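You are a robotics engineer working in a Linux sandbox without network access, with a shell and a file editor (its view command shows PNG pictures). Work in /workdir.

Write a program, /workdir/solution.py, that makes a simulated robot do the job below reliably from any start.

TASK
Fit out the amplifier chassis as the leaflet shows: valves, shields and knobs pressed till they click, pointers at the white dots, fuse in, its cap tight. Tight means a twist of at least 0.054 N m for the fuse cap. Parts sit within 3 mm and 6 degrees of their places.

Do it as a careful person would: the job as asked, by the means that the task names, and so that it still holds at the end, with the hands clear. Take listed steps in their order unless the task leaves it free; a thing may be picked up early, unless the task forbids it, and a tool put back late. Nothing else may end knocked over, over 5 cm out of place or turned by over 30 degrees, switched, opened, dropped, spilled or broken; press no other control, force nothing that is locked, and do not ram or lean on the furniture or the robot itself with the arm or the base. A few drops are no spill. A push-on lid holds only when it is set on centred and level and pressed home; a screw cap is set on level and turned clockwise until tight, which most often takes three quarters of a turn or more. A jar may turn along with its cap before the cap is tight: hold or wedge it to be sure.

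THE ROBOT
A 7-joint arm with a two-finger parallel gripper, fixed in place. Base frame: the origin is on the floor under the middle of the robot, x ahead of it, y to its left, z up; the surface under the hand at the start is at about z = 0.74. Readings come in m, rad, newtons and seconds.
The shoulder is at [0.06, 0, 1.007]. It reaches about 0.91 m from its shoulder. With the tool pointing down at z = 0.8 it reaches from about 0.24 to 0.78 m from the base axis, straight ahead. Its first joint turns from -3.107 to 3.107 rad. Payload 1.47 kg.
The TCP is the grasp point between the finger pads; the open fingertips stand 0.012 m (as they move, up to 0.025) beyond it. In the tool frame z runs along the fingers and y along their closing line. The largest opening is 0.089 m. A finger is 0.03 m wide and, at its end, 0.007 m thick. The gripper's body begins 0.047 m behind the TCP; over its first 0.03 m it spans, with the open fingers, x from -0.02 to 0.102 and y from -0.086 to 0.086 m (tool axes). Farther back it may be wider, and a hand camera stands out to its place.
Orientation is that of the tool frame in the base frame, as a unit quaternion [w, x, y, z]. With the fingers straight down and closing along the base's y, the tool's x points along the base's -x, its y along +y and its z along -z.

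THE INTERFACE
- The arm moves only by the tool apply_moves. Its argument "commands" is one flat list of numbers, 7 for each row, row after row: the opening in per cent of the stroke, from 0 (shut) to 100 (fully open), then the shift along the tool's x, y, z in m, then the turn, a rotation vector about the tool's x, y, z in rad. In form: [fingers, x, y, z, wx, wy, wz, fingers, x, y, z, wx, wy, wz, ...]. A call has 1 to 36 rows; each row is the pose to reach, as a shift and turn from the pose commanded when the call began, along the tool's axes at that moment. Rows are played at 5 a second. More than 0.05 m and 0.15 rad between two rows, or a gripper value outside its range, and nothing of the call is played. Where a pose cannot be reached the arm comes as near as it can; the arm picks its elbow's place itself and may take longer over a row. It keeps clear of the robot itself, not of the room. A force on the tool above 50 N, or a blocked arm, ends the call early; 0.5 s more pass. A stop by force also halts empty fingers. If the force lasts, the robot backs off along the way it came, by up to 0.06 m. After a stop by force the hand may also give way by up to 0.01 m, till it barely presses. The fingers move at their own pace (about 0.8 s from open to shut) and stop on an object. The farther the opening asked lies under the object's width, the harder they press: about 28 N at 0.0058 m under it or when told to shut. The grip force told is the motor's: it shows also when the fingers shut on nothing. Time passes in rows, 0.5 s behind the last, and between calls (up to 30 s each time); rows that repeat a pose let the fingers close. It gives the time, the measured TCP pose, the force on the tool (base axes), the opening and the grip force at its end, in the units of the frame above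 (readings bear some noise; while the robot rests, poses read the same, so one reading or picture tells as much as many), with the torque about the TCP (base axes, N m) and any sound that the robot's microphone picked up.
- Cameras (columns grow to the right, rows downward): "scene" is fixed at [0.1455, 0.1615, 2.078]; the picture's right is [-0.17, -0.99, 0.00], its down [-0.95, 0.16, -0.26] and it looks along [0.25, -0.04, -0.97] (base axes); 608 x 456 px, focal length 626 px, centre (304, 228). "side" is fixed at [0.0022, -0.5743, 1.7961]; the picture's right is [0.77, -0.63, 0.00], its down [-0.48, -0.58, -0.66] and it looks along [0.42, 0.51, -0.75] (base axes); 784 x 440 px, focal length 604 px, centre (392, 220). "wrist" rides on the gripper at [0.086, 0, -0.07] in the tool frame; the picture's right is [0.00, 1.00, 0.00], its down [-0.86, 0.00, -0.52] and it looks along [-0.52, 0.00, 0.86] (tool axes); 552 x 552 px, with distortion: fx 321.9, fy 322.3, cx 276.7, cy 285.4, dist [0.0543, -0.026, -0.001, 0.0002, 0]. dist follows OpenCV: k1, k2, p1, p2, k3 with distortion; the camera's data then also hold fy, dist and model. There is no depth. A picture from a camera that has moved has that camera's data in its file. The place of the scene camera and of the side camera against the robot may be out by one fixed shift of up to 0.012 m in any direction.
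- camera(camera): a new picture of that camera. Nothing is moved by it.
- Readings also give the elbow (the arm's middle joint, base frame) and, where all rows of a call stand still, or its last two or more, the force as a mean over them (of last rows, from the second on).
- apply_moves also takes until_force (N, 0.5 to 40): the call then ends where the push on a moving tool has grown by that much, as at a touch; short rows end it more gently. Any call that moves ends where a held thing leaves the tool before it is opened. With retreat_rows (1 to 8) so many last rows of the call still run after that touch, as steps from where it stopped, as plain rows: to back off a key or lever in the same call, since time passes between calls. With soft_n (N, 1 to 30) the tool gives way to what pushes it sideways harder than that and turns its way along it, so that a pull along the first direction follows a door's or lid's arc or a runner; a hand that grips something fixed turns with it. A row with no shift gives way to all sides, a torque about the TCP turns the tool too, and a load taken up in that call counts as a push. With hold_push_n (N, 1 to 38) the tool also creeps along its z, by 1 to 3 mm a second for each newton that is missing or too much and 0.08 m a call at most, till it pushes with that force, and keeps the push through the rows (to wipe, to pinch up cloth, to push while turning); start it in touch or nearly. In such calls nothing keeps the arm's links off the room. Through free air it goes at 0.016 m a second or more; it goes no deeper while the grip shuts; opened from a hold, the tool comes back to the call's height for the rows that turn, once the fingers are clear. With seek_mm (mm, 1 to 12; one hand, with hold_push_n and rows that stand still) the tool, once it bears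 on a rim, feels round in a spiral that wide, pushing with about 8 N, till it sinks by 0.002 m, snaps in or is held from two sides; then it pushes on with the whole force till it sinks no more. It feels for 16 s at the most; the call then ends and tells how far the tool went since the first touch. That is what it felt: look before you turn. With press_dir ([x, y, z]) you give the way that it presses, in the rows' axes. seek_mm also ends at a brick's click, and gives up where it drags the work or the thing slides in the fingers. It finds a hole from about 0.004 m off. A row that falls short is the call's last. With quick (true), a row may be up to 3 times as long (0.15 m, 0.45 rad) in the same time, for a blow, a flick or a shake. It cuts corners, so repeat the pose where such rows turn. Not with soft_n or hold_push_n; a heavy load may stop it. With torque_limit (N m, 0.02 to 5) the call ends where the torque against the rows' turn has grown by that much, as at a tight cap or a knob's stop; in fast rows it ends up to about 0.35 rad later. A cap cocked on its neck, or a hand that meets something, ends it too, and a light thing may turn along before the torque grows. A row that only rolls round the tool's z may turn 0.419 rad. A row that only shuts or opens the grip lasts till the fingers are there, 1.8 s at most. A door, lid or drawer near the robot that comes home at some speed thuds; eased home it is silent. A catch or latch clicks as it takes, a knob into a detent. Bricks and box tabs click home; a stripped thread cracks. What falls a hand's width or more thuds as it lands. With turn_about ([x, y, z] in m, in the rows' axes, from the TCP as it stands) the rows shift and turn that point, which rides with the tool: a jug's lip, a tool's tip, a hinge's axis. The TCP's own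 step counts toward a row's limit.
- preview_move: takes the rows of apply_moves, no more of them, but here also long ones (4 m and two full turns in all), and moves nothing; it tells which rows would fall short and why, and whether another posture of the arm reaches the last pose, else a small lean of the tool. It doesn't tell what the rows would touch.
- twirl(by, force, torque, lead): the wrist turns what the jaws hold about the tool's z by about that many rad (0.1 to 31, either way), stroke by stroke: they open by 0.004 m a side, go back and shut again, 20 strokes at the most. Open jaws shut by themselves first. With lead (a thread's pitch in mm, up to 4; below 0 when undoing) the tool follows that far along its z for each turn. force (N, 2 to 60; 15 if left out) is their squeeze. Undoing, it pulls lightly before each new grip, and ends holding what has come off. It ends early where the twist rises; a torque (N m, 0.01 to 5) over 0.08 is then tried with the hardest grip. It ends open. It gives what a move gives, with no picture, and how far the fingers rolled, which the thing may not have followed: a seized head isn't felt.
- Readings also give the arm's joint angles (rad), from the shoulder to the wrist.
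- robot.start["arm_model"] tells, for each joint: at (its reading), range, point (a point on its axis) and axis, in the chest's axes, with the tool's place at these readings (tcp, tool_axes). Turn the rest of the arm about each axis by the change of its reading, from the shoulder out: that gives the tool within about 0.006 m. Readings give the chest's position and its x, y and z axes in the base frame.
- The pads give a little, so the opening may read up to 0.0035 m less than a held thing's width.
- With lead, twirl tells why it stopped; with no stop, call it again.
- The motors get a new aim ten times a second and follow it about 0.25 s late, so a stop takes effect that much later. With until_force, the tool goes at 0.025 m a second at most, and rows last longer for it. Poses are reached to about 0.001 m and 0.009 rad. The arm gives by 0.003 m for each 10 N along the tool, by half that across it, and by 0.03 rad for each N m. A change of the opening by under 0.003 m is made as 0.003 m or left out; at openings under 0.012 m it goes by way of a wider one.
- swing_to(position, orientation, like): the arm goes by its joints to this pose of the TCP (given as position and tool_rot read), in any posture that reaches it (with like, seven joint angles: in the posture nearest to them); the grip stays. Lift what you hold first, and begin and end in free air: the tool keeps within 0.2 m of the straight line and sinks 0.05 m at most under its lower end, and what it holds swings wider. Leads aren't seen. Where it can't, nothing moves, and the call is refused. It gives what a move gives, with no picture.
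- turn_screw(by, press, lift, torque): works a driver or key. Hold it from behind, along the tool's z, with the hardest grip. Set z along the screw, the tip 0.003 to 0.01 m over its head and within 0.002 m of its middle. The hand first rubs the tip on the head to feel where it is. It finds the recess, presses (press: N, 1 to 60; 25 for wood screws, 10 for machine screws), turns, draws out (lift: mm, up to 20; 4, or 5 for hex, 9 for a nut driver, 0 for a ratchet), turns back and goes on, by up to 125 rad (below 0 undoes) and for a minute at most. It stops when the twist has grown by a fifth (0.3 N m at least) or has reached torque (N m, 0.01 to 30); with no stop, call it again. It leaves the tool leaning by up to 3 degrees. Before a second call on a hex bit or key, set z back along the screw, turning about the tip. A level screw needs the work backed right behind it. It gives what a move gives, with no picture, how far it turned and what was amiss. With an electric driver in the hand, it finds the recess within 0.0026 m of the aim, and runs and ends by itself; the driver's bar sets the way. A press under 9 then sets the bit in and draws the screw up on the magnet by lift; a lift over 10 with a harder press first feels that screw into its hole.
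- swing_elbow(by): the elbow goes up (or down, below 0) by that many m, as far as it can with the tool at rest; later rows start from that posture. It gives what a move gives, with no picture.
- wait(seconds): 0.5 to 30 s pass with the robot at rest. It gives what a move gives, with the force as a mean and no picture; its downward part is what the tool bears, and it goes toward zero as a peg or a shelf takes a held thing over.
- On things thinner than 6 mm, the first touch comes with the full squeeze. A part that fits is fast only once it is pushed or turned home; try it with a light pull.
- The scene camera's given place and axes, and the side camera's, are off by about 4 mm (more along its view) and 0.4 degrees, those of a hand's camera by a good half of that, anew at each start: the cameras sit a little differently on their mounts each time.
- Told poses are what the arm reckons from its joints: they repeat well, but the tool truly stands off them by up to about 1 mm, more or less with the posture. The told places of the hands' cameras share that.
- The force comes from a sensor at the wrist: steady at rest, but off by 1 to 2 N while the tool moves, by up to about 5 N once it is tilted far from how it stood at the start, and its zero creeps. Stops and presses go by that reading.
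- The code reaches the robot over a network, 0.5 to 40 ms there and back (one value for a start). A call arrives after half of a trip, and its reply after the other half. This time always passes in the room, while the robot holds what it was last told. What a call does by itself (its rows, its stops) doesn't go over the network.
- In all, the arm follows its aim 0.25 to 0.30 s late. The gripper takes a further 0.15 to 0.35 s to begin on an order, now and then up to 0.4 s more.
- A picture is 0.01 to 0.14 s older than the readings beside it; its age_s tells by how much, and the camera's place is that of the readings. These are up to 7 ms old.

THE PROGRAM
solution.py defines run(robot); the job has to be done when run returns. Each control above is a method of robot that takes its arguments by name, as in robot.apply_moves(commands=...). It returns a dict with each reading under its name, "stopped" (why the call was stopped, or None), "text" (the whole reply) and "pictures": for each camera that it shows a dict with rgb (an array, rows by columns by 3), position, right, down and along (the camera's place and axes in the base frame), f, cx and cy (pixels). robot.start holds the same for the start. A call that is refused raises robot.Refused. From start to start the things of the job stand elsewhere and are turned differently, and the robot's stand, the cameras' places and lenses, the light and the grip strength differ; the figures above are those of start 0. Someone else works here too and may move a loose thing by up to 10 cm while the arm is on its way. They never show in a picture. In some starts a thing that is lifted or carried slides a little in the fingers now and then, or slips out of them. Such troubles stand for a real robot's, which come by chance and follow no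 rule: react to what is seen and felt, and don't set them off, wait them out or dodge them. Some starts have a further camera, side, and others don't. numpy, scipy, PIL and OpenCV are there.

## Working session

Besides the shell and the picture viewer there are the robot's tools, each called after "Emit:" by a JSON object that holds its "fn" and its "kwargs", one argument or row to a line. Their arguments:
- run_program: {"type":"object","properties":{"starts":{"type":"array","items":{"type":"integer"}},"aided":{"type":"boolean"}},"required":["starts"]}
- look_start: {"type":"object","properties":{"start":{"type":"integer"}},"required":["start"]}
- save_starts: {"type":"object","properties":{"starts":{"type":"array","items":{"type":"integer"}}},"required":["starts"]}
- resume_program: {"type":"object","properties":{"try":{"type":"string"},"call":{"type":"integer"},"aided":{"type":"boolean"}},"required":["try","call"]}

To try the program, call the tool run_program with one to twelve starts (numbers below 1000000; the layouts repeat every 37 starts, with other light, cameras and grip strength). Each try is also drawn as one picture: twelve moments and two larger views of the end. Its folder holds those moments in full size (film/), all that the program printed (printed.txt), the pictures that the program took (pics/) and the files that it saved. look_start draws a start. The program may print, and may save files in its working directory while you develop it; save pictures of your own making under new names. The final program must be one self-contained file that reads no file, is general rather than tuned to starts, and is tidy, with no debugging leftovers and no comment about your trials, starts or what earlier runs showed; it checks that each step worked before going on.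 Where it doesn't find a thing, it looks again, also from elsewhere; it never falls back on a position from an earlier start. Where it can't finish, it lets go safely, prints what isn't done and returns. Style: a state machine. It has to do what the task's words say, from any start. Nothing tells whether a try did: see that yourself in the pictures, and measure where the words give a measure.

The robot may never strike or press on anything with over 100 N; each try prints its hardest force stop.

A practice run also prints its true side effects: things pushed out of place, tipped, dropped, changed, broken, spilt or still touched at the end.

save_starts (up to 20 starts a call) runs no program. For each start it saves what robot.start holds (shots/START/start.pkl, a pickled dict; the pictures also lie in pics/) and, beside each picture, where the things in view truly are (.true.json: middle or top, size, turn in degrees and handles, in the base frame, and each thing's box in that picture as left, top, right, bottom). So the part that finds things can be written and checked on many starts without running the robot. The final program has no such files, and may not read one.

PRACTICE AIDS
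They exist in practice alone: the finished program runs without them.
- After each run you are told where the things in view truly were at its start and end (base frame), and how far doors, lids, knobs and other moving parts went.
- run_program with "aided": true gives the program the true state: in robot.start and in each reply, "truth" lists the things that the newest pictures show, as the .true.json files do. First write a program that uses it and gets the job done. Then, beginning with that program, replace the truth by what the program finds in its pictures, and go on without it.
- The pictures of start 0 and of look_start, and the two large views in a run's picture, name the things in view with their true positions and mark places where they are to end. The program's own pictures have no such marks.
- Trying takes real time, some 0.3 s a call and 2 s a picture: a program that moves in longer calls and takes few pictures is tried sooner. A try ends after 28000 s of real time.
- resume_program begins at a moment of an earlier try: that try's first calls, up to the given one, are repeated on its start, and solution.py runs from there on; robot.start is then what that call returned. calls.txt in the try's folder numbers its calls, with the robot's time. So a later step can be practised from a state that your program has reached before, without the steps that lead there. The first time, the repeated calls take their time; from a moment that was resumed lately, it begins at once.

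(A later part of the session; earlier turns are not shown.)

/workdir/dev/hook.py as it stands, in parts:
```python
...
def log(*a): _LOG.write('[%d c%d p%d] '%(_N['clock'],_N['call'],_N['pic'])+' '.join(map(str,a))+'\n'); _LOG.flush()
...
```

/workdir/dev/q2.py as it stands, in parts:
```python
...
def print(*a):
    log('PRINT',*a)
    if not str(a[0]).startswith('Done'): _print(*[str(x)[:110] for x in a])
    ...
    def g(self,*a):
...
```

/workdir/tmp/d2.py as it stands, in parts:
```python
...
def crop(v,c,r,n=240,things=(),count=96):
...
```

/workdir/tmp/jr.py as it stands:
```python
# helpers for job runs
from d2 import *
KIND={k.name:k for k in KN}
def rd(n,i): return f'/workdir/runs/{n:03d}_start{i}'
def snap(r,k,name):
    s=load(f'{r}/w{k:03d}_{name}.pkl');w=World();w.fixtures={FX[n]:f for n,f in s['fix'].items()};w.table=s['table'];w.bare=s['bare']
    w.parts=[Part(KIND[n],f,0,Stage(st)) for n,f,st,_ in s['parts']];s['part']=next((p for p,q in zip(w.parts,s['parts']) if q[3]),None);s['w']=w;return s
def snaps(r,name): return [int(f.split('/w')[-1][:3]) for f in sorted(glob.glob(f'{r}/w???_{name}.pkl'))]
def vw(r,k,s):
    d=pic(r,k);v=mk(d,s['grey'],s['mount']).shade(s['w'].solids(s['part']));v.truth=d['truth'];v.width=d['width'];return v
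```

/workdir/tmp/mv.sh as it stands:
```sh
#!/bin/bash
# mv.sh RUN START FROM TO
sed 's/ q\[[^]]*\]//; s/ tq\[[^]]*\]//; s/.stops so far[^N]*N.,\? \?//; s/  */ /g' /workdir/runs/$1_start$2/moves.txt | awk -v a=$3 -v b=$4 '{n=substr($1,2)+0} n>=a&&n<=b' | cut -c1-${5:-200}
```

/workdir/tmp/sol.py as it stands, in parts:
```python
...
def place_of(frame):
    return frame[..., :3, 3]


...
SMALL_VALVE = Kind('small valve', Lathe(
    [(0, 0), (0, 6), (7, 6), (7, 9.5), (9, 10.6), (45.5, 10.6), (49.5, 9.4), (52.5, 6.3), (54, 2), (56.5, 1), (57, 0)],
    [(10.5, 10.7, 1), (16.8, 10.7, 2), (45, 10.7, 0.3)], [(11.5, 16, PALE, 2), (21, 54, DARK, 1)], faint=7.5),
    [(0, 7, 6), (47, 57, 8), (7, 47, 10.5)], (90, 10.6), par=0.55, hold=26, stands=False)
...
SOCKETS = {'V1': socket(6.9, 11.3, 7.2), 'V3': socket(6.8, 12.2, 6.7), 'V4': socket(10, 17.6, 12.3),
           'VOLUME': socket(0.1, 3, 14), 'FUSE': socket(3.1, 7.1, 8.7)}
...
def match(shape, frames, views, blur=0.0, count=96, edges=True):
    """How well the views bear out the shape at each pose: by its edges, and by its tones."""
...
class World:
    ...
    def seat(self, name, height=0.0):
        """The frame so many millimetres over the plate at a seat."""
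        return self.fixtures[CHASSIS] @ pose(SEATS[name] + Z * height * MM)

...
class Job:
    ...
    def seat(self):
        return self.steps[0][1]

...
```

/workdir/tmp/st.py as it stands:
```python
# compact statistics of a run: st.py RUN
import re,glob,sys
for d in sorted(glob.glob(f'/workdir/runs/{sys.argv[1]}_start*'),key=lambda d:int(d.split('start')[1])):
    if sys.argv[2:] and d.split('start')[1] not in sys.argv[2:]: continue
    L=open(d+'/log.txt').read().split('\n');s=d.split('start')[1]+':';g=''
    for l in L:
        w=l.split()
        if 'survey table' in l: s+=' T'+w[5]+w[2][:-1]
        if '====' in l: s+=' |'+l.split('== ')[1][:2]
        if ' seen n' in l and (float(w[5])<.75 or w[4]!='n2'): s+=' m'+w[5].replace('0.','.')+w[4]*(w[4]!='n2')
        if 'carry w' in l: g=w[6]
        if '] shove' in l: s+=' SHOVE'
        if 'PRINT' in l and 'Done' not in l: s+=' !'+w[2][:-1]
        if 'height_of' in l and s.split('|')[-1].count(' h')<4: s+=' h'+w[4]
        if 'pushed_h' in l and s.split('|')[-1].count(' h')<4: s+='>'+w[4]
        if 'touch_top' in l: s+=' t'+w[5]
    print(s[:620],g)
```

Emit:
{"fn": "run_program", "kwargs": {
  "starts": [38,64,68,16,3,5,7],
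  "aided": true
}}

```text
start 38: the program ran to its end; ended at 1262 s after 671 calls; force stops 0; side effects: none; picture: runs/016_start38/film.png
truly, at the start (base frame, m): amplifier chassis middle [0.353, 0.417, 0.796], turned -46.0 degrees; amplifier fuse middle [0.465, 0.192, 0.761], turned -41.0 degrees; small valve middle [0.267, 0.596, 0.75], turned -61.0 degrees; small valve middle [0.112, 0.616, 0.784], turned -41.0 degrees; small valve middle [0.189, 0.525, 0.751], turned 49.0 degrees; valve shield middle [0.549, 0.287, 0.787], turned -41.0 degrees; valve shield middle [0.601, 0.241, 0.787], turned -41.0 degrees; black output valve middle [0.154, 0.665, 0.795], turned -41.0 degrees; black output valve middle [0.07, 0.566, 0.795], turned -41.0 degrees; brown rectifier valve middle [0.165, 0.57, 0.792], turned -41.0 degrees; red knob middle [0.558, 0.192, 0.766], turned 9.0 degrees; cream knob middle [0.483, 0.286, 0.751], turned 38.0 degrees; fuse cap middle [0.497, 0.093, 0.751], turned 70.0 degrees; valve block middle [0.139, 0.593, 0.751], turned -41.0 degrees
truly, at the end (base frame, m): amplifier chassis middle [0.353, 0.417, 0.796], turned -46.0 degrees; small valve middle [0.349, 0.412, 0.825], turned 0.0 degrees; small valve middle [0.264, 0.5, 0.825], turned -87.0 degrees; small valve middle [0.306, 0.456, 0.825], turned -50.0 degrees; valve shield middle [0.264, 0.5, 0.827], turned 124.0 degrees; valve shield middle [0.306, 0.456, 0.827], turned 113.0 degrees; black output valve middle [0.439, 0.324, 0.842], turned -46.0 degrees; black output valve middle [0.395, 0.37, 0.842], turned -46.0 degrees; brown rectifier valve middle [0.396, 0.458, 0.839], turned -46.0 degrees; red knob middle [0.222, 0.46, 0.807], turned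 -46.0 degrees; cream knob middle [0.264, 0.416, 0.807], turned -46.0 degrees; fuse cap middle [0.394, 0.281, 0.81], turned 44.0 degrees; fittings block middle [0.532, 0.216, 0.748], turned -41.0 degrees; amplifier leaflet middle [0.623, 0.576, 0.873], turned -54.0 degrees; valve block middle [0.139, 0.593, 0.751], turned -41.0 degrees
The small valve is not where it was; looking for it.
pick: the cream knob is not where it was seen
steps left 0 t 1262.4

start 64: the program ran to its end; ended at 1252 s after 657 calls; force stops 0; side effects: none; picture: runs/016_start64/film.png
truly, at the start (base frame, m): amplifier chassis middle [0.289, 0.512, 0.796], turned 48.0 degrees; amplifier fuse middle [0.466, 0.259, 0.761], turned -43.0 degrees; small valve middle [0.222, 0.741, 0.751], turned 141.0 degrees; small valve middle [0.124, 0.676, 0.784], turned -42.0 degrees; small valve middle [0.132, 0.58, 0.784], turned -42.0 degrees; valve shield middle [0.553, 0.352, 0.787], turned -43.0 degrees; valve shield middle [0.604, 0.304, 0.787], turned -43.0 degrees; black output valve middle [0.168, 0.724, 0.795], turned -42.0 degrees; black output valve middle [-0.01, 0.652, 0.756], turned 172.0 degrees; brown rectifier valve middle [0.176, 0.629, 0.792], turned -42.0 degrees; red knob middle [0.559, 0.256, 0.766], turned 7.0 degrees; cream knob middle [0.474, 0.368, 0.751], turned 129.0 degrees; fuse cap middle [0.517, 0.211, 0.767], turned -43.0 degrees; valve block middle [0.15, 0.652, 0.751], turned -42.0 degrees; fittings block middle [0.534, 0.28, 0.748], turned -43.0 degrees
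truly, at the end (base frame, m): amplifier chassis middle [0.289, 0.512, 0.796], turned 48.0 degrees; amplifier fuse middle [0.422, 0.562, 0.801], turned 107.0 degrees; small valve middle [0.293, 0.508, 0.825], turned 0.0 degrees; small valve middle [0.252, 0.463, 0.825], turned 70.0 degrees; small valve middle [0.211, 0.418, 0.825], turned 97.0 degrees; valve shield middle [0.211, 0.418, 0.827], turned 168.0 degrees; valve shield middle [0.252, 0.463, 0.827], turned 35.0 degrees; black output valve middle [0.333, 0.558, 0.842], turned 37.0 degrees; black output valve middle [0.376, 0.603, 0.842], turned -50.0 degrees; brown rectifier valve middle [0.245, 0.553, 0.839], turned 127.0 degrees; red knob middle [0.254, 0.379, 0.807], turned 48.0 degrees; cream knob middle [0.295, 0.424, 0.807], turned 48.0 degrees; fuse cap middle [0.421, 0.562, 0.81], turned 25.0 degrees; valve block middle [0.15, 0.652, 0.751], turned -42.0 degrees; fittings block middle [0.534, 0.28, 0.748], turned -43.0 degrees; amplifier leaflet middle [0.645, 0.601, 0.873], turned -54.0 degrees
steps left 0 t 1252.1

start 68: the program ran to its end; ended at 1538 s after 809 calls; force stops 3, the hardest at 50 N; side effects: none; picture: runs/016_start68/film.png
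truly, at the start (base frame, m): amplifier chassis middle [0.272, 0.484, 0.796], turned -45.0 degrees; amplifier fuse middle [0.384, 0.257, 0.761], turned -45.0 degrees; small valve middle [0.175, 0.652, 0.751], turned -62.0 degrees; small valve middle [0.045, 0.707, 0.784], turned -48.0 degrees; small valve middle [0.08, 0.578, 0.751], turned -147.0 degrees; valve shield middle [0.409, 0.371, 0.754], turned 136.0 degrees; valve shield middle [0.591, 0.341, 0.754], turned 38.0 degrees; black output valve middle [0.093, 0.751, 0.795], turned -48.0 degrees; black output valve middle [-0.004, 0.664, 0.795], turned -48.0 degrees; brown rectifier valve middle [0.091, 0.655, 0.792], turned -48.0 degrees; red knob middle [0.477, 0.251, 0.766], turned 5.0 degrees; cream knob middle [0.428, 0.301, 0.766], turned -115.0 degrees; fuse cap middle [0.401, 0.19, 0.767], turned -92.0 degrees; valve block middle [0.068, 0.681, 0.751], turned -48.0 degrees
truly, at the end (base frame, m): amplifier chassis middle [0.272, 0.484, 0.796], turned -45.0 degrees; amplifier fuse middle [0.316, 0.35, 0.801], turned -165.0 degrees; small valve middle [0.268, 0.48, 0.825], turned -19.0 degrees; small valve middle [0.182, 0.566, 0.825], turned -122.0 degrees; small valve middle [0.225, 0.523, 0.826], turned -49.0 degrees; valve shield middle [0.182, 0.566, 0.827], turned 12.0 degrees; valve shield middle [0.225, 0.523, 0.827], turned 75.0 degrees; black output valve middle [0.36, 0.394, 0.842], turned 26.0 degrees; black output valve middle [0.316, 0.438, 0.843], turned -50.0 degrees; brown rectifier valve middle [0.315, 0.527, 0.839], turned -45.0 degrees; red knob middle [0.141, 0.525, 0.807], turned -45.0 degrees; cream knob middle [0.184, 0.482, 0.807], turned -46.0 degrees; fuse cap middle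 [0.316, 0.35, 0.81], turned 46.0 degrees; amplifier leaflet middle [0.473, 0.654, 0.873], turned -30.0 degrees; fittings block middle [0.453, 0.276, 0.748], turned -45.0 degrees; valve block middle [0.068, 0.681, 0.751], turned -48.0 degrees
set_down: stopped in row 1: the held thing left the tool; the commanded pose is now the measured one
set_down: stopped in row 11: the held thing left the tool; the commanded pose is now the measured one
set_down: stopped in row 5: the held thing left the tool; the commanded pose is now the measured one
The shield is not where it was; looking for it.
steps left 0 t 1538.1

start 16: the program ran to its end; ended at 1686 s after 880 calls; force stops 0; side effects: none; picture: runs/016_start16/film.png
truly, at the start (base frame, m): amplifier chassis middle [0.455, 0.501, 0.796], turned -46.0 degrees; small valve middle [0.331, 0.673, 0.751], turned -125.0 degrees; small valve middle [0.18, 0.689, 0.784], turned -45.0 degrees; small valve middle [0.239, 0.576, 0.751], turned -133.0 degrees; valve shield middle [0.634, 0.334, 0.787], turned -48.0 degrees; valve shield middle [0.722, 0.311, 0.754], turned -137.0 degrees; black output valve middle [0.226, 0.735, 0.795], turned -45.0 degrees; black output valve middle [0.06, 0.658, 0.756], turned 165.0 degrees; brown rectifier valve middle [0.23, 0.64, 0.792], turned -45.0 degrees; red knob middle [0.632, 0.238, 0.766], turned 2.0 degrees; cream knob middle [0.585, 0.291, 0.766], turned -118.0 degrees; fuse cap middle [0.538, 0.176, 0.751], turned 21.0 degrees; valve block middle [0.205, 0.665, 0.751], turned -45.0 degrees
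truly, at the end (base frame, m): amplifier chassis middle [0.455, 0.501, 0.796], turned -46.0 degrees; small valve middle [0.45, 0.497, 0.825], turned -60.0 degrees; small valve middle [0.366, 0.586, 0.825], turned -96.0 degrees; small valve middle [0.408, 0.541, 0.825], turned -113.0 degrees; valve shield middle [0.366, 0.585, 0.827], turned 117.0 degrees; valve shield middle [0.408, 0.541, 0.827], turned -40.0 degrees; black output valve middle [0.497, 0.454, 0.842], turned 33.0 degrees; black output valve middle [0.541, 0.41, 0.842], turned -168.0 degrees; brown rectifier valve middle [0.498, 0.543, 0.839], turned -46.0 degrees; red knob middle [0.324, 0.545, 0.807], turned -49.0 degrees; cream knob middle [0.366, 0.501, 0.807], turned -48.0 degrees; fuse cap middle [0.496, 0.366, 0.81], turned 28.0 degrees; amplifier leaflet middle [0.616, 0.639, 0.873], turned -45.0 degrees; fittings block middle [0.609, 0.265, 0.748], turned -48.0 degrees; valve block middle [0.205, 0.665, 0.751], turned -45.0 degrees
pick: the shield is not where it was seen
set_down: stopped in row 3: the held thing left the tool; the commanded pose is now the measured one
pick: the shield is not where it was seen
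steps left 0 t 1685.7

start 3: the program ran to its end; ended at 1050 s after 594 calls; force stops 1, the hardest at 50 N; side effects: none; picture: runs/016_start3/film.png
truly, at the start (base frame, m): amplifier chassis middle [0.419, 0.371, 0.796], turned -43.0 degrees; amplifier fuse middle [0.583, 0.165, 0.761], turned -48.0 degrees; small valve middle [0.343, 0.61, 0.784], turned -45.0 degrees; small valve middle [0.248, 0.615, 0.784], turned -45.0 degrees; small valve middle [0.251, 0.519, 0.784], turned -45.0 degrees; valve shield middle [0.601, 0.265, 0.754], turned 131.0 degrees; valve shield middle [0.724, 0.198, 0.787], turned -48.0 degrees; black output valve middle [0.294, 0.66, 0.795], turned -45.0 degrees; black output valve middle [0.201, 0.569, 0.795], turned -45.0 degrees; brown rectifier valve middle [0.297, 0.565, 0.792], turned -45.0 degrees; red knob middle [0.676, 0.155, 0.766], turned 2.0 degrees; cream knob middle [0.629, 0.207, 0.766], turned -118.0 degrees; fuse cap middle [0.594, 0.071, 0.751], turned -78.0 degrees; valve block middle [0.272, 0.59, 0.751], turned -45.0 degrees
truly, at the end (base frame, m): amplifier chassis middle [0.419, 0.371, 0.796], turned -43.0 degrees; amplifier fuse middle [0.467, 0.238, 0.801], turned -163.0 degrees; small valve middle [0.415, 0.367, 0.825], turned -74.0 degrees; small valve middle [0.371, 0.409, 0.825], turned -85.0 degrees; small valve middle [0.326, 0.451, 0.825], turned -73.0 degrees; valve shield middle [0.371, 0.409, 0.827], turned 84.0 degrees; valve shield middle [0.326, 0.451, 0.827], turned 49.0 degrees; black output valve middle [0.51, 0.285, 0.843], turned 29.0 degrees; black output valve middle [0.464, 0.326, 0.842], turned -43.0 degrees; brown rectifier valve middle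 [0.46, 0.415, 0.839], turned -43.0 degrees; red knob middle [0.287, 0.408, 0.807], turned -44.0 degrees; cream knob middle [0.331, 0.367, 0.807], turned -44.0 degrees; fuse cap middle [0.467, 0.238, 0.81], turned -69.0 degrees; fittings block middle [0.652, 0.181, 0.748], turned -48.0 degrees; valve block middle [0.272, 0.59, 0.751], turned -45.0 degrees; amplifier leaflet middle [0.641, 0.606, 0.873], turned -34.0 degrees
steps left 0 t 1050.0

start 5: the program ran to its end; ended at 1591 s after 848 calls; force stops 1, the hardest at 50 N; side effects: none; picture: runs/016_start5/film.png
truly, at the start (base frame, m): amplifier chassis middle [0.313, 0.403, 0.796], turned 65.0 degrees; amplifier fuse middle [0.454, 0.195, 0.761], turned -53.0 degrees; small valve middle [0.206, 0.629, 0.784], turned -36.0 degrees; small valve middle [0.111, 0.618, 0.784], turned -36.0 degrees; small valve middle [0.129, 0.524, 0.784], turned -36.0 degrees; valve shield middle [0.516, 0.313, 0.754], turned 121.0 degrees; valve shield middle [0.648, 0.243, 0.754], turned 36.0 degrees; black output valve middle [0.15, 0.67, 0.795], turned -36.0 degrees; black output valve middle [0.033, 0.516, 0.755], turned -146.0 degrees; brown rectifier valve middle [0.168, 0.576, 0.792], turned -36.0 degrees; red knob middle [0.546, 0.176, 0.766], turned -3.0 degrees; cream knob middle [0.504, 0.232, 0.766], turned -123.0 degrees; fuse cap middle [0.449, 0.12, 0.751], turned -6.0 degrees; valve block middle [0.139, 0.597, 0.751], turned -36.0 degrees
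truly, at the end (base frame, m): amplifier chassis middle [0.313, 0.403, 0.796], turned 65.0 degrees; amplifier fuse middle [0.424, 0.49, 0.801], turned 125.0 degrees; small valve middle [0.319, 0.4, 0.825], turned 85.0 degrees; small valve middle [0.294, 0.345, 0.826], turned 32.0 degrees; small valve middle [0.268, 0.289, 0.825], turned 75.0 degrees; valve shield middle [0.268, 0.289, 0.827], turned -21.0 degrees; valve shield middle [0.293, 0.345, 0.827], turned -26.0 degrees; black output valve middle [0.342, 0.459, 0.842], turned 115.0 degrees; black output valve middle [0.368, 0.516, 0.842], turned 120.0 degrees; brown rectifier valve middle [0.259, 0.428, 0.839], turned 115.0 degrees; red knob middle [0.32, 0.265, 0.807], turned 65.0 degrees; cream knob middle [0.346, 0.32, 0.807], turned 67.0 degrees; fuse cap middle [0.425, 0.49, 0.81], turned 121.0 degrees; fittings block middle [0.525, 0.204, 0.748], turned -53.0 degrees; valve block middle [0.139, 0.597, 0.751], turned -36.0 degrees; amplifier leaflet middle [0.575, 0.6, 0.873], turned -53.0 degrees
press: the small valve is not in its seat
The small valve is not where it was; looking for it.
press: the small valve is not in its seat
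The small valve is not where it was; looking for it.
pick: the cream knob is not where it was seen
The cream knob is not where it was; looking for it.
steps left 0 t 1591.4

start 7: the program ran to its end; ended at 1239 s after 660 calls; force stops 0; side effects: none; picture: runs/016_start7/film.png
truly, at the start (base frame, m): amplifier chassis middle [0.41, 0.318, 0.796], turned -124.0 degrees; amplifier fuse middle [0.527, 0.119, 0.761], turned -47.0 degrees; small valve middle [0.289, 0.503, 0.751], turned -140.0 degrees; small valve middle [0.169, 0.555, 0.784], turned -46.0 degrees; small valve middle [0.17, 0.459, 0.784], turned -46.0 degrees; valve shield middle [0.62, 0.205, 0.787], turned -47.0 degrees; valve shield middle [0.668, 0.154, 0.787], turned -47.0 degrees; black output valve middle [0.217, 0.6, 0.795], turned -46.0 degrees; black output valve middle [0.081, 0.477, 0.756], turned 55.0 degrees; brown rectifier valve middle [0.218, 0.504, 0.792], turned -46.0 degrees; red knob middle [0.62, 0.11, 0.766], turned 3.0 degrees; cream knob middle [0.573, 0.161, 0.766], turned -117.0 degrees; fuse cap middle [0.522, 0.05, 0.751], turned 50.0 degrees; fittings block middle [0.597, 0.135, 0.748], turned -47.0 degrees
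truly, at the end (base frame, m): amplifier chassis middle [0.41, 0.318, 0.796], turned -124.0 degrees; small valve middle [0.404, 0.321, 0.825], turned 163.0 degrees; small valve middle [0.438, 0.372, 0.825], turned 16.0 degrees; small valve middle [0.472, 0.422, 0.825], turned 26.0 degrees; valve shield middle [0.472, 0.422, 0.827], turned 179.0 degrees; valve shield middle [0.438, 0.372, 0.827], turned 179.0 degrees; black output valve middle [0.372, 0.265, 0.843], turned 56.0 degrees; black output valve middle [0.338, 0.214, 0.842], turned -78.0 degrees; brown rectifier valve middle [0.46, 0.284, 0.839], turned 56.0 degrees; red knob middle [0.424, 0.455, 0.807], turned -123.0 degrees; cream knob middle [0.39, 0.404, 0.807], turned -125.0 degrees; fuse cap middle [0.286, 0.248, 0.81], turned -158.0 degrees; valve block middle [0.193, 0.53, 0.751], turned -47.0 degrees; fittings block middle [0.597, 0.135, 0.748], turned -47.0 degrees; amplifier leaflet middle [0.66, 0.52, 0.873], turned -40.0 degrees
steps left 0 t 1238.6
```

```bash
cd /workdir; python tmp/st.py 016; grep -v -e furn runs/016_start5/log.txt | cut -c1-140 | awk '/valve V1/{f=1} /shield V1/{f=0} f' | grep -e carry -e height -e chassis -e inspect -e PRINT -e is_fast.T
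```

```text
3: T739.4p26 |sm h7.3>4.8 t6.5 |sm h7.2>6.5 h7.5>6.3 h6.9>6.5 h7.1 t9.1 |sm h7.6>5.3 t7.3 |sh h1.7 t2.8 |sh h7.9>1.4 t3.0 |br h11.4>7.4 t8.3 |bl h11.6>7.4 t8.4 |bl h11.9>7.7 t8.4 |re h4.2 t4.6 |cr h11.6>6.4 t4.2 |fu h8.3>1.2 t-9.0 |fu m.71 h6.3 t7.2 t4.3 g21
5: T739.1p26 |sm h6.5>4.5 t6.1 |sm h6.3>5.8 h6.9>5.5 !p34 !p36 |sm h6.9>6.8 h7.0>6.9 h7.3>5.4 !p44 !p46 |sm h9.4>6.9 t7.1 |sm h7.1>6.0 h6.6>6.5 h7.3>6.2 h7.0 t6.6 |sh h5.8>0.6 t2.0 |sh h7.5>8.0 h7.1>6.8 h8.3>8.2 h6.8 t2.8 |br h11.4>7.4 t8.4 |bl h11.0>6.9 t8.1 |bl SHOVE |bl h13.1>10.7 t11.8 |re h11.9>6.3 t3.9 |cr !p110 !p112 |cr h11.6>5.3 t4.2 |fu h7.6>0.9 t-9.4 |fu m.66 h10.0>9.9 h8.9>5.6 t6.6 t3.8 g17
7: T739.4p26 |sm h6.6>4.7 t6.4 |sm h7.6>5.4 t6.9 |sm h7.3>6.3 h8.0>6.3 t8.5 |sh h7.5>1.3 t2.4 |sh h7.2>1.3 t2.5 |br h11.6>9.6 t11.5 |bl h11.5>10.1 h13.5>13.5 h12.3>10.5 t11.6 |bl SHOVE |bl h13.2>11.6 t11.8 |re h11.7>4.7 t3.8 |cr h12.2>6.4 t4.2 |fu h7.6>2.3 t-10.0 |fu h5.5 t5.8 t3.2 g28
16: T740.4p26 |sm h7.7>5.0 t5.8 |sm h7.7>4.8 t5.8 |sm h7.9>7.2 h8.0>7.1 h8.4>7.1 h8.4 t8.4 |sh h7.4>6.8 h6.8>1.4 t1.4 |sh !p53 !p60 |sh !p67 T740.3p131 |sh h1.9 t2.2 |br h10.9>6.9 t7.0 |bl h11.5>7.7 t7.5 |bl h13.2>11.1 t11.3 |re h4.0 t3.8 |cr h11.8>6.4 t3.3 |fu h-4.2 t-9.8 |fu m.68 h6.3 t6.2 t3.4 g27
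38: T739.5p26 |sm h7.1>4.8 t6.2 |sm h8.5>6.3 t6.6 |sm SHOVE |sm !p50 |sm h8.4>5.5 t6.5 |sh h6.0>1.1 t1.9 |sh h7.3>1.1 t2.2 |br h11.3>7.0 t7.8 |bl h11.4>7.4 t8.0 |bl h11.5>7.5 t8.0 |re h3.9 t4.3 |cr !p87 h12.4>7.7 t4.3 |fu h-3.7 t-8.8 |fu m.73 h6.9 t7.1 t4.3 g21
64: T739.5p26 |sm h7.5>5.2 t6.6 |sm h7.6>5.9 t8.7 |sm SHOVE |sm SHOVE |sm h8.0>7.1 h8.0>6.9 h8.0>6.4 t8.2 |sh h1.2 t2.2 |sh h1.8 t2.8 |br h11.2>7.6 t8.1 |bl h10.7>7.3 t7.5 |bl h12.0>10.5 t10.8 |re h11.0>6.0 t3.3 |cr h3.9 t3.4 |fu h-3.8 t-10.3 |fu h7.5 t5.4 t2.7 g22
68: T739.6p26 |sm h7.0>4.7 t6.8 |sm !p33 |sm h8.7>6.8 t9.2 |sm SHOVE |sm SHOVE |sm SHOVE |sm !p62 |sm h9.1>7.4 t9.2 |sh !p85 |sh h7.0>1.0 t2.1 |sh !p99 |sh h1.6 t2.2 |br h11.2>7.1 t7.8 |bl h11.4>10.0 h13.7>13.5 h13.4>10.4 t11.8 |bl h11.2>7.4 t8.0 |re h12.1>6.4 t4.4 |cr h11.0>5.9 t3.6 |fu h-4.4 t-9.6 |fu m.68 h6.1 t6.4 t3.7 g22
[124 c60 p28] inspect true-est [-0.6 -0.2  1.4] tilt 0/0 yaw -36.0/-36.3 -> SET_IN lean 0 slant 0 w 21 cost 0.3 (3s)
[152 c72 p30] carry w 21.6 g22 true-est [-0.1 -0.4 -2.1] tilt 0/0 yaw 75.0/105.1 plan  [-0.3 -0.4 -2.2] tilt 0 (0s)
[152 c72 p30] check_chassis [313.68 402.33 739.9 ] 65.02 m0.62 (0s)
[155 c74 p30]   height_of 6.5
[158 c76 p30]   pushed_height 4.5
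[174 c90 p30] PRINT Done: the small valve at V1.
[187 c97 p32] inspect true-est [-1.3 -0.2  1.4] tilt 0/0 yaw -36.0/-36.3 -> SET_IN lean 0 slant 0 w 21 cost 0.3 (2s)
[214 c109 p34] carry w 21.1 g16 true-est [ 0.7 -0.5 -1.8] tilt 0/0 yaw 56.0/105.1 plan  [ 0.9 -0.5 -1.9] tilt 0 (0s)
[214 c109 p34] check_chassis [313.31 402.5  739.72] 65.03 m0.62 (0s)
[218 c111 p34]   height_of 6.3
[220 c113 p34]   pushed_height 5.8
[223 c116 p34]   height_of 6.9
[226 c118 p34]   pushed_height 5.5
[235 c123 p34] PRINT press: the small valve is not in its seat
[251 c131 p36] PRINT The small valve is not where it was; looking for it.
[251 c131 p36] inspect true-est [ 25.7 -28.7 -21.7] tilt 94/0 yaw 33.0/105.1 (1s)
[277 c144 p42] inspect true-est [ 0.5 -0.6  2.3] tilt 94/90 yaw 33.0/-57.4 -> SET_IN lean 30 slant 60 w 21 cost 8.5 (3s)
[305 c158 p44] carry w 21.6 g22 true-est [ 0.3 -0.  -2.8] tilt 4/0 yaw -120.0/145.3 plan  [ 0.6 -0.  -2.7] tilt 4 (0s)
[305 c158 p44] check_chassis [313.47 402.44 739.62] 65.09 m0.42 (0s)
[309 c160 p44]   height_of 6.9
[311 c162 p44]   pushed_height 6.8
[314 c165 p44]   height_of 7.0
[316 c167 p44]   pushed_height 6.9
[320 c170 p44]   height_of 7.3
[322 c172 p44]   pushed_height 5.4
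[337 c180 p44] PRINT press: the small valve is not in its seat
[347 c186 p46] PRINT The small valve is not where it was; looking for it.
[347 c186 p46] inspect true-est [ -7.   39.5 -22.5] tilt 90/0 yaw 42.0/145.1 (1s)
[367 c198 p52] inspect true-est [-0.6  0.1  1.3] tilt 90/90 yaw 42.0/132.1 -> SET_IN lean 52 slant 38 w 21 cost 9.3 (3s)
[392 c210 p54] carry w 20.8 g17 true-est [-0.2  1.  -0.1] tilt 0/0 yaw 32.0/-45.0 plan  [-0.4  1.  -0.1] tilt 0 (0s)
[392 c210 p54] check_chassis [313.89 403.14 739.07] 65.06 m0.34 (0s)
[395 c212 p54]   height_of 9.4
[397 c214 p54]   pushed_height 6.9
[417 c230 p54] PRINT Done: the small valve at V2.
[431 c238 p56] inspect true-est [-0.8 -0.1  1.4] tilt 0/0 yaw -36.0/-36.3 -> SET_IN lean 0 slant 0 w 21 cost 0.3 (2s)
[459 c251 p58] carry w 21.6 g22 true-est [-0.7 -0.4 -2.1] tilt 0/0 yaw 85.0/115.1 plan  [-0.4 -0.4 -2. ] tilt 0 (0s)
[459 c251 p58] check_chassis [313.65 402.52 739.51] 65.02 m0.56 (0s)
[462 c253 p58]   height_of 7.1
[465 c255 p58]   pushed_height 6.0
[469 c258 p58]   height_of 6.6
[471 c260 p58]   pushed_height 6.5
[475 c263 p58]   height_of 7.3
[477 c265 p58]   pushed_height 6.2
[481 c268 p58]   height_of 7.0
[484 c270 p58]   pushed_height 6.3
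[488 c273 p58]   height_of 6.9
[490 c275 p58]   pushed_height 6.2
[494 c278 p58]   height_of 7.1
[496 c280 p58]   pushed_height 4.9
[511 c293 p58] PRINT Done: the small valve at V3.
```

```bash
cd /workdir; tmp/mv.sh 016 5 110 120 | cut -c1-120; tmp/mv.sh 016 5 159 174 | cut -c1-120; tmp/mv.sh 016 5 252 280 | cut -c1-120 | grep -v 'f\[ *-\?0\.[0-9]* *-\?0\.[0-9]* *-\?0\.[0-9]* *\]'; grep -e '^c11[1-8] ' runs/016_start5/moves.txt | grep -o 'tq.*\] w' | paste - - - -; cd tmp; cat > k14.py <<'E'
from jr import *
r=rd(16,5);ims=[]
for k in (30,34,44,58):
    s=snap(r,k,'check_chassis');v=vw(r,k,s);f=v.tool@s['grip'][0];seat=['V1','V2','V3'][s['step']]
    ims.append(crop(v,place_of(f)-Z*.008,.04,330,[(SMALL_VALVE.shape,f),(SOCKETS[seat],s['w'].seat(seat))]))
import os;os.remove('a.png')
cv2.imwrite('a.png',np.hstack(ims))
E
python k14.py
```

```text
c110 t216.2 p[292.2 344.7 861.7] f[-0.1 0.2 -0.3] w21.1 g16.7 []
c111 t218.0 p[292.9 345.5 850.9] f[0. 0. 1.7] w21.1 g16.6 ['touch']
c112 t219.2 p[292.8 344.6 849.6] f[0.3 0.7 8.2] w21.1 g17.0 []
c113 t220.2 p[293. 345.1 850.4] f[0.1 0.2 2.1] w21.1 g16.6 []
c114 t221.8 p[292.6 344.3 853. ] f[ 0. 0.2 -0.2] w21.1 g17.1 []
c115 t222.6 p[293.3 343. 854.4] f[0. 0. 0.] w21.1 g16.4 []
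c116 t223.9 p[293.7 343.4 851.5] f[-0.2 0.3 1.6] w21.1 g16.5 ['touch']
c117 t225.1 p[293. 343.8 849.7] f[-0.3 3.1 7.1] w21.1 g16.1 []
c118 t226.1 p[293.3 343.8 850.1] f[-0.4 1.5 2.6] w21.1 g16.9 []
c119 t227.5 p[293.4 342.7 849.3] f[-0.1 0.3 0.1] w39.1 g0.1 []
c120 t229.5 p[293. 342.4 903.9] f[0. 0. 0.] w39.1 g0.1 []
c159 t307.4 p[311.4 331.9 852.8] f[-0.2 0. 0. ] w21.6 g21.5 []
c160 t309.2 p[311.4 331.5 842.6] f[-0.2 0. 0.6] w21.6 g22.1 ['touch']
c161 t310.2 p[311.2 331.7 842.4] f[-1.3 -1.5 12.4] w21.6 g21.6 []
c162 t311.2 p[311. 331.8 842.5] f[-0.2 0.4 0.6] w21.6 g22.0 []
c163 t312.8 p[311.2 331.8 846.7] f[-0.3 0. 0.1] w21.6 g22.2 []
c164 t313.6 p[313.4 330.8 846.7] f[-0.3 0. 0.2] w21.6 g22.0 []
c165 t314.8 p[312.5 330.2 842.7] f[-0.2 -0.3 1. ] w21.6 g22.3 ['touch']
c166 t315.8 p[312.7 329.9 842.5] f[-0.6 -2.2 12.7] w21.6 g21.4 []
c167 t316.8 p[312.6 330.7 842.5] f[-0.1 0.2 0.5] w21.6 g21.4 []
c168 t318.4 p[312.9 330.6 846.2] f[0. 0. 0.2] w21.6 g21.4 []
c169 t319.4 p[309.3 332.9 847.1] f[-0.3 0.2 0.2] w21.6 g22.3 []
c170 t320.8 p[309.6 333.4 842.8] f[-0.8 0.4 1.4] w21.6 g22.4 ['touch']
c171 t321.8 p[307.9 333.9 840.6] f[-2.2 2.7 9.2] w21.6 g21.4 []
c172 t322.8 p[308.4 333.6 840.9] f[-2. 1. 3.7] w21.6 g22.1 []
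c173 t325.2 p[308.8 333.4 841.5] f[-0.1 0.2 0.3] w39.6 g0.1 []
c174 t327.6 p[309.5 332.8 904.8] f[0. 0.1 0.3] w39.6 g0.0 []
c254 t464.1 p[318.6 399.8 849.9] f[ 0.3 -0.5 8.1] w21.6 g21.9 []
c255 t465.2 p[318.7 400.1 850.6] f[-0.1 -0.2 1.8] w21.6 g21.9 []
c258 t469.1 p[319.9 399.4 851.2] f[-0.6 0.2 1.3] w21.6 g22.4 ['touch']
c259 t470.3 p[318.8 399.3 850. ] f[-0.6 2.2 7.7] w21.6 g21.9 []
c260 t471.5 p[319.1 398.8 851.1] f[-0.8 0.9 2. ] w21.6 g22.3 []
c264 t476.5 p[318.6 400.8 850.3] f[ 0. -3.5 9.8] w21.6 g22.0 []
c265 t477.7 p[318.7 401.5 850.8] f[ 0.2 -2.4 2.2] w21.6 g21.7 []
c268 t481.6 p[320.1 401.3 851.6] f[-0.8 -0.5 1.2] w21.6 g22.0 ['touch']
c269 t482.8 p[319.1 400.3 850.1] f[-2.9 -2.5 10.2] w21.6 g21.6 []
c270 t484.0 p[320. 400.8 850.9] f[-1.1 -0.7 1.9] w21.6 g22.0 []
c273 t488.0 p[317.7 400.1 851.5] f[ 0.4 -0.3 1.2] w21.6 g21.9 ['touch']
c274 t489.2 p[317.9 399.4 850.3] f[2.2 1.8 7.7] w21.6 g21.7 []
c275 t490.4 p[317.7 399.6 850.8] f[1.6 0.5 2.4] w21.6 g21.7 []
c279 t495.3 p[318.7 399.6 849.6] f[0.2 0.3 7.7] w21.6 g22.0 []
tq[0.0, 0.0, 0.0] w	tq[0.05, -0.03, 0.01] w	tq[-0.02, 0.0, 0.0] w	tq[-0.02, 0.01, 0.0] w
tq[0.0, 0.0, 0.0] w	tq[0.01, 0.02, 0.0] w	tq[0.08, 0.04, 0.01] w	tq[0.04, 0.03, 0.0] w
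```

View /workdir/tmp/a.png

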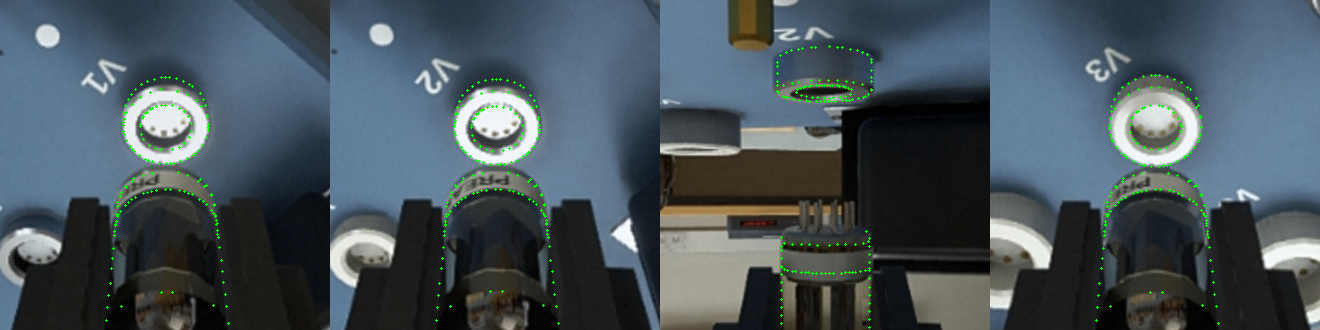

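```bash
cd /workdir/tmp; cat > k15.py <<'E'
import glob,re,sys,collections
D=collections.defaultdict(list)
for r in sorted(glob.glob('/workdir/runs/%s_start*'%sys.argv[1])):
    M={}
    for l in open(r+'/moves.txt'):
        m=re.match(r'c(\d+) t\S+ p\[(.*?)\] f\[(.*?)\].* g([\d.]+) q',l)
        if m: M[int(m[1])]=(float(m[2].split()[2]),float(m[3].split()[2]),'snap' in l)
    c0=0
    for l in open(r+'/log.txt'):
        m=re.match(r'\[\d+ c(\d+) p\d+\]\s+(\S+) (.*)',l)
        if m and m[2]=='touch_top': c0=int(m[1])
        if 'PRINT Done' in l and 'fuse' not in l: D[l.split('the ')[1][:3]].append(round(max(M[c][1] for c in range(c0,int(m[1])) if c in M)))
for k,v in D.items(): print(k,*sorted(v))
E
python k15.py '01[456]'; cd ..; tmp/mv.sh 016 5 80 90 | cut -c1-100; tmp/mv.sh 016 68 $(grep -B3 'Done: the small valve at V2' runs/016_start68/log.txt | grep touch_top | sed 's/.* c\([0-9]*\) .*/\1/' | awk '{print $1, $1+10}') | cut -c1-100
```

```text
sma 11 11 12 12 12 12 12 12 12 12 12 12 12 13 13 13 13 13 13 13 13 13 13 13 13 13 13 13 13 13 13 13 13 13 13 13 13 13 13 13 13 13 14 14 14 14 14 14 14 14 14 14 14 14 14 14 14
shi 16 16 17 17 18 18 18 19 20 21 21 21 21 22 22 22 23 23 23 23 24 24 24 24 24 25 26 26 26 26 26 28 28 30
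bro 17 17 17 18 18 18 18 18 18 18 19 19 19 19 19 19 19
bla 16 16 18 18 18 18 18 18 18 18 18 18 18 18 18 18 18 18 19 19 19 19 19 19 19 19 19 19 19 19 19 19 20 20
red 12 12 14 16 16 17 17 17 20 20 21 23 23 26 26 27 28
cre 11 14 15 15 15 15 15 16 16 17 20 20 20 22 22 24 25
c80 t164.4 p[267.9 288.8 892.2] f[0.2 0.3 0.2] w0.0 g20.7 []
c81 t166.6 p[268.3 289.3 882.3] f[-0.2 0.2 0.5] w0.0 g20.3 ['touch']
c82 t167.6 p[268. 289. 882.2] f[0.1 0.4 4.9] w0.0 g21.6 []
c83 t168.4 p[268. 289. 882.1] f[0.1 0.3 6.4] w0.0 g21.8 []
c84 t169.2 p[267.2 289.2 881.9] f[-0.2 0.2 8. ] w0.0 g21.9 []
c85 t170.0 p[267.5 288.8 881.5] f[0. 0.3 9.2] w0.0 g21.6 []
c86 t170.8 p[267.8 288.7 881.1] f[-0.1 0.2 11.4] w0.0 g21.8 []
c87 t171.6 p[267.9 289. 880.7] f[ 0. 0.2 13.2] w0.0 g22.5 []
c88 t172.4 p[267.3 288.4 877.8] f[ 0.3 1.2 11.5] w0.0 g21.4 ['heard: snap']
c89 t173.6 p[267.6 288.9 878.2] f[0.3 0.5 0.7] w0.0 g22.1 []
c90 t174.4 p[267.9 288.5 889.8] f[-0.2 0.2 0.1] w0.0 g21.2 []
c148 t278.3 p[224.8 524. 884.8] f[0.1 0. 1.2] w0.0 g21.7 ['touch']
c149 t279.3 p[225. 522.6 883.3] f[0.2 0.2 5.4] w0.0 g22.3 []
c150 t280.0 p[224.8 523. 882.7] f[-0.1 -0.2 8.4] w0.0 g22.1 []
c151 t280.8 p[225.1 522.9 881.8] f[-0.1 -0.4 9. ] w0.0 g21.5 []
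c152 t281.5 p[225.5 523.1 881.4] f[ 0.1 -0.4 10.9] w0.0 g21.4 []
c153 t282.3 p[225.3 523.1 880.9] f[ 0. -0.6 13.1] w0.0 g21.6 []
c154 t283.3 p[225.6 523.3 878.5] f[-0.1 -0.6 1.9] w7.5 g1.8 ['heard: snap', 'stopped in row 1: the f
c155 t284.0 p[225.2 522.9 878.3] f[-0.2 -0.3 0.9] w0.0 g0.0 []
c156 t284.8 p[224.9 522.8 889.5] f[-0.1 -0.2 -0.2] w0.0 g0.2 []
c157 t286.0 p[224.7 522.5 925.7] f[ 0.1 -0.1 0. ] w0.0 g0.1 []
c158 t287.5 p[163.4 580.1 924.8] f[ 0. 0. -0.3] w88.7 g0.1 []
```

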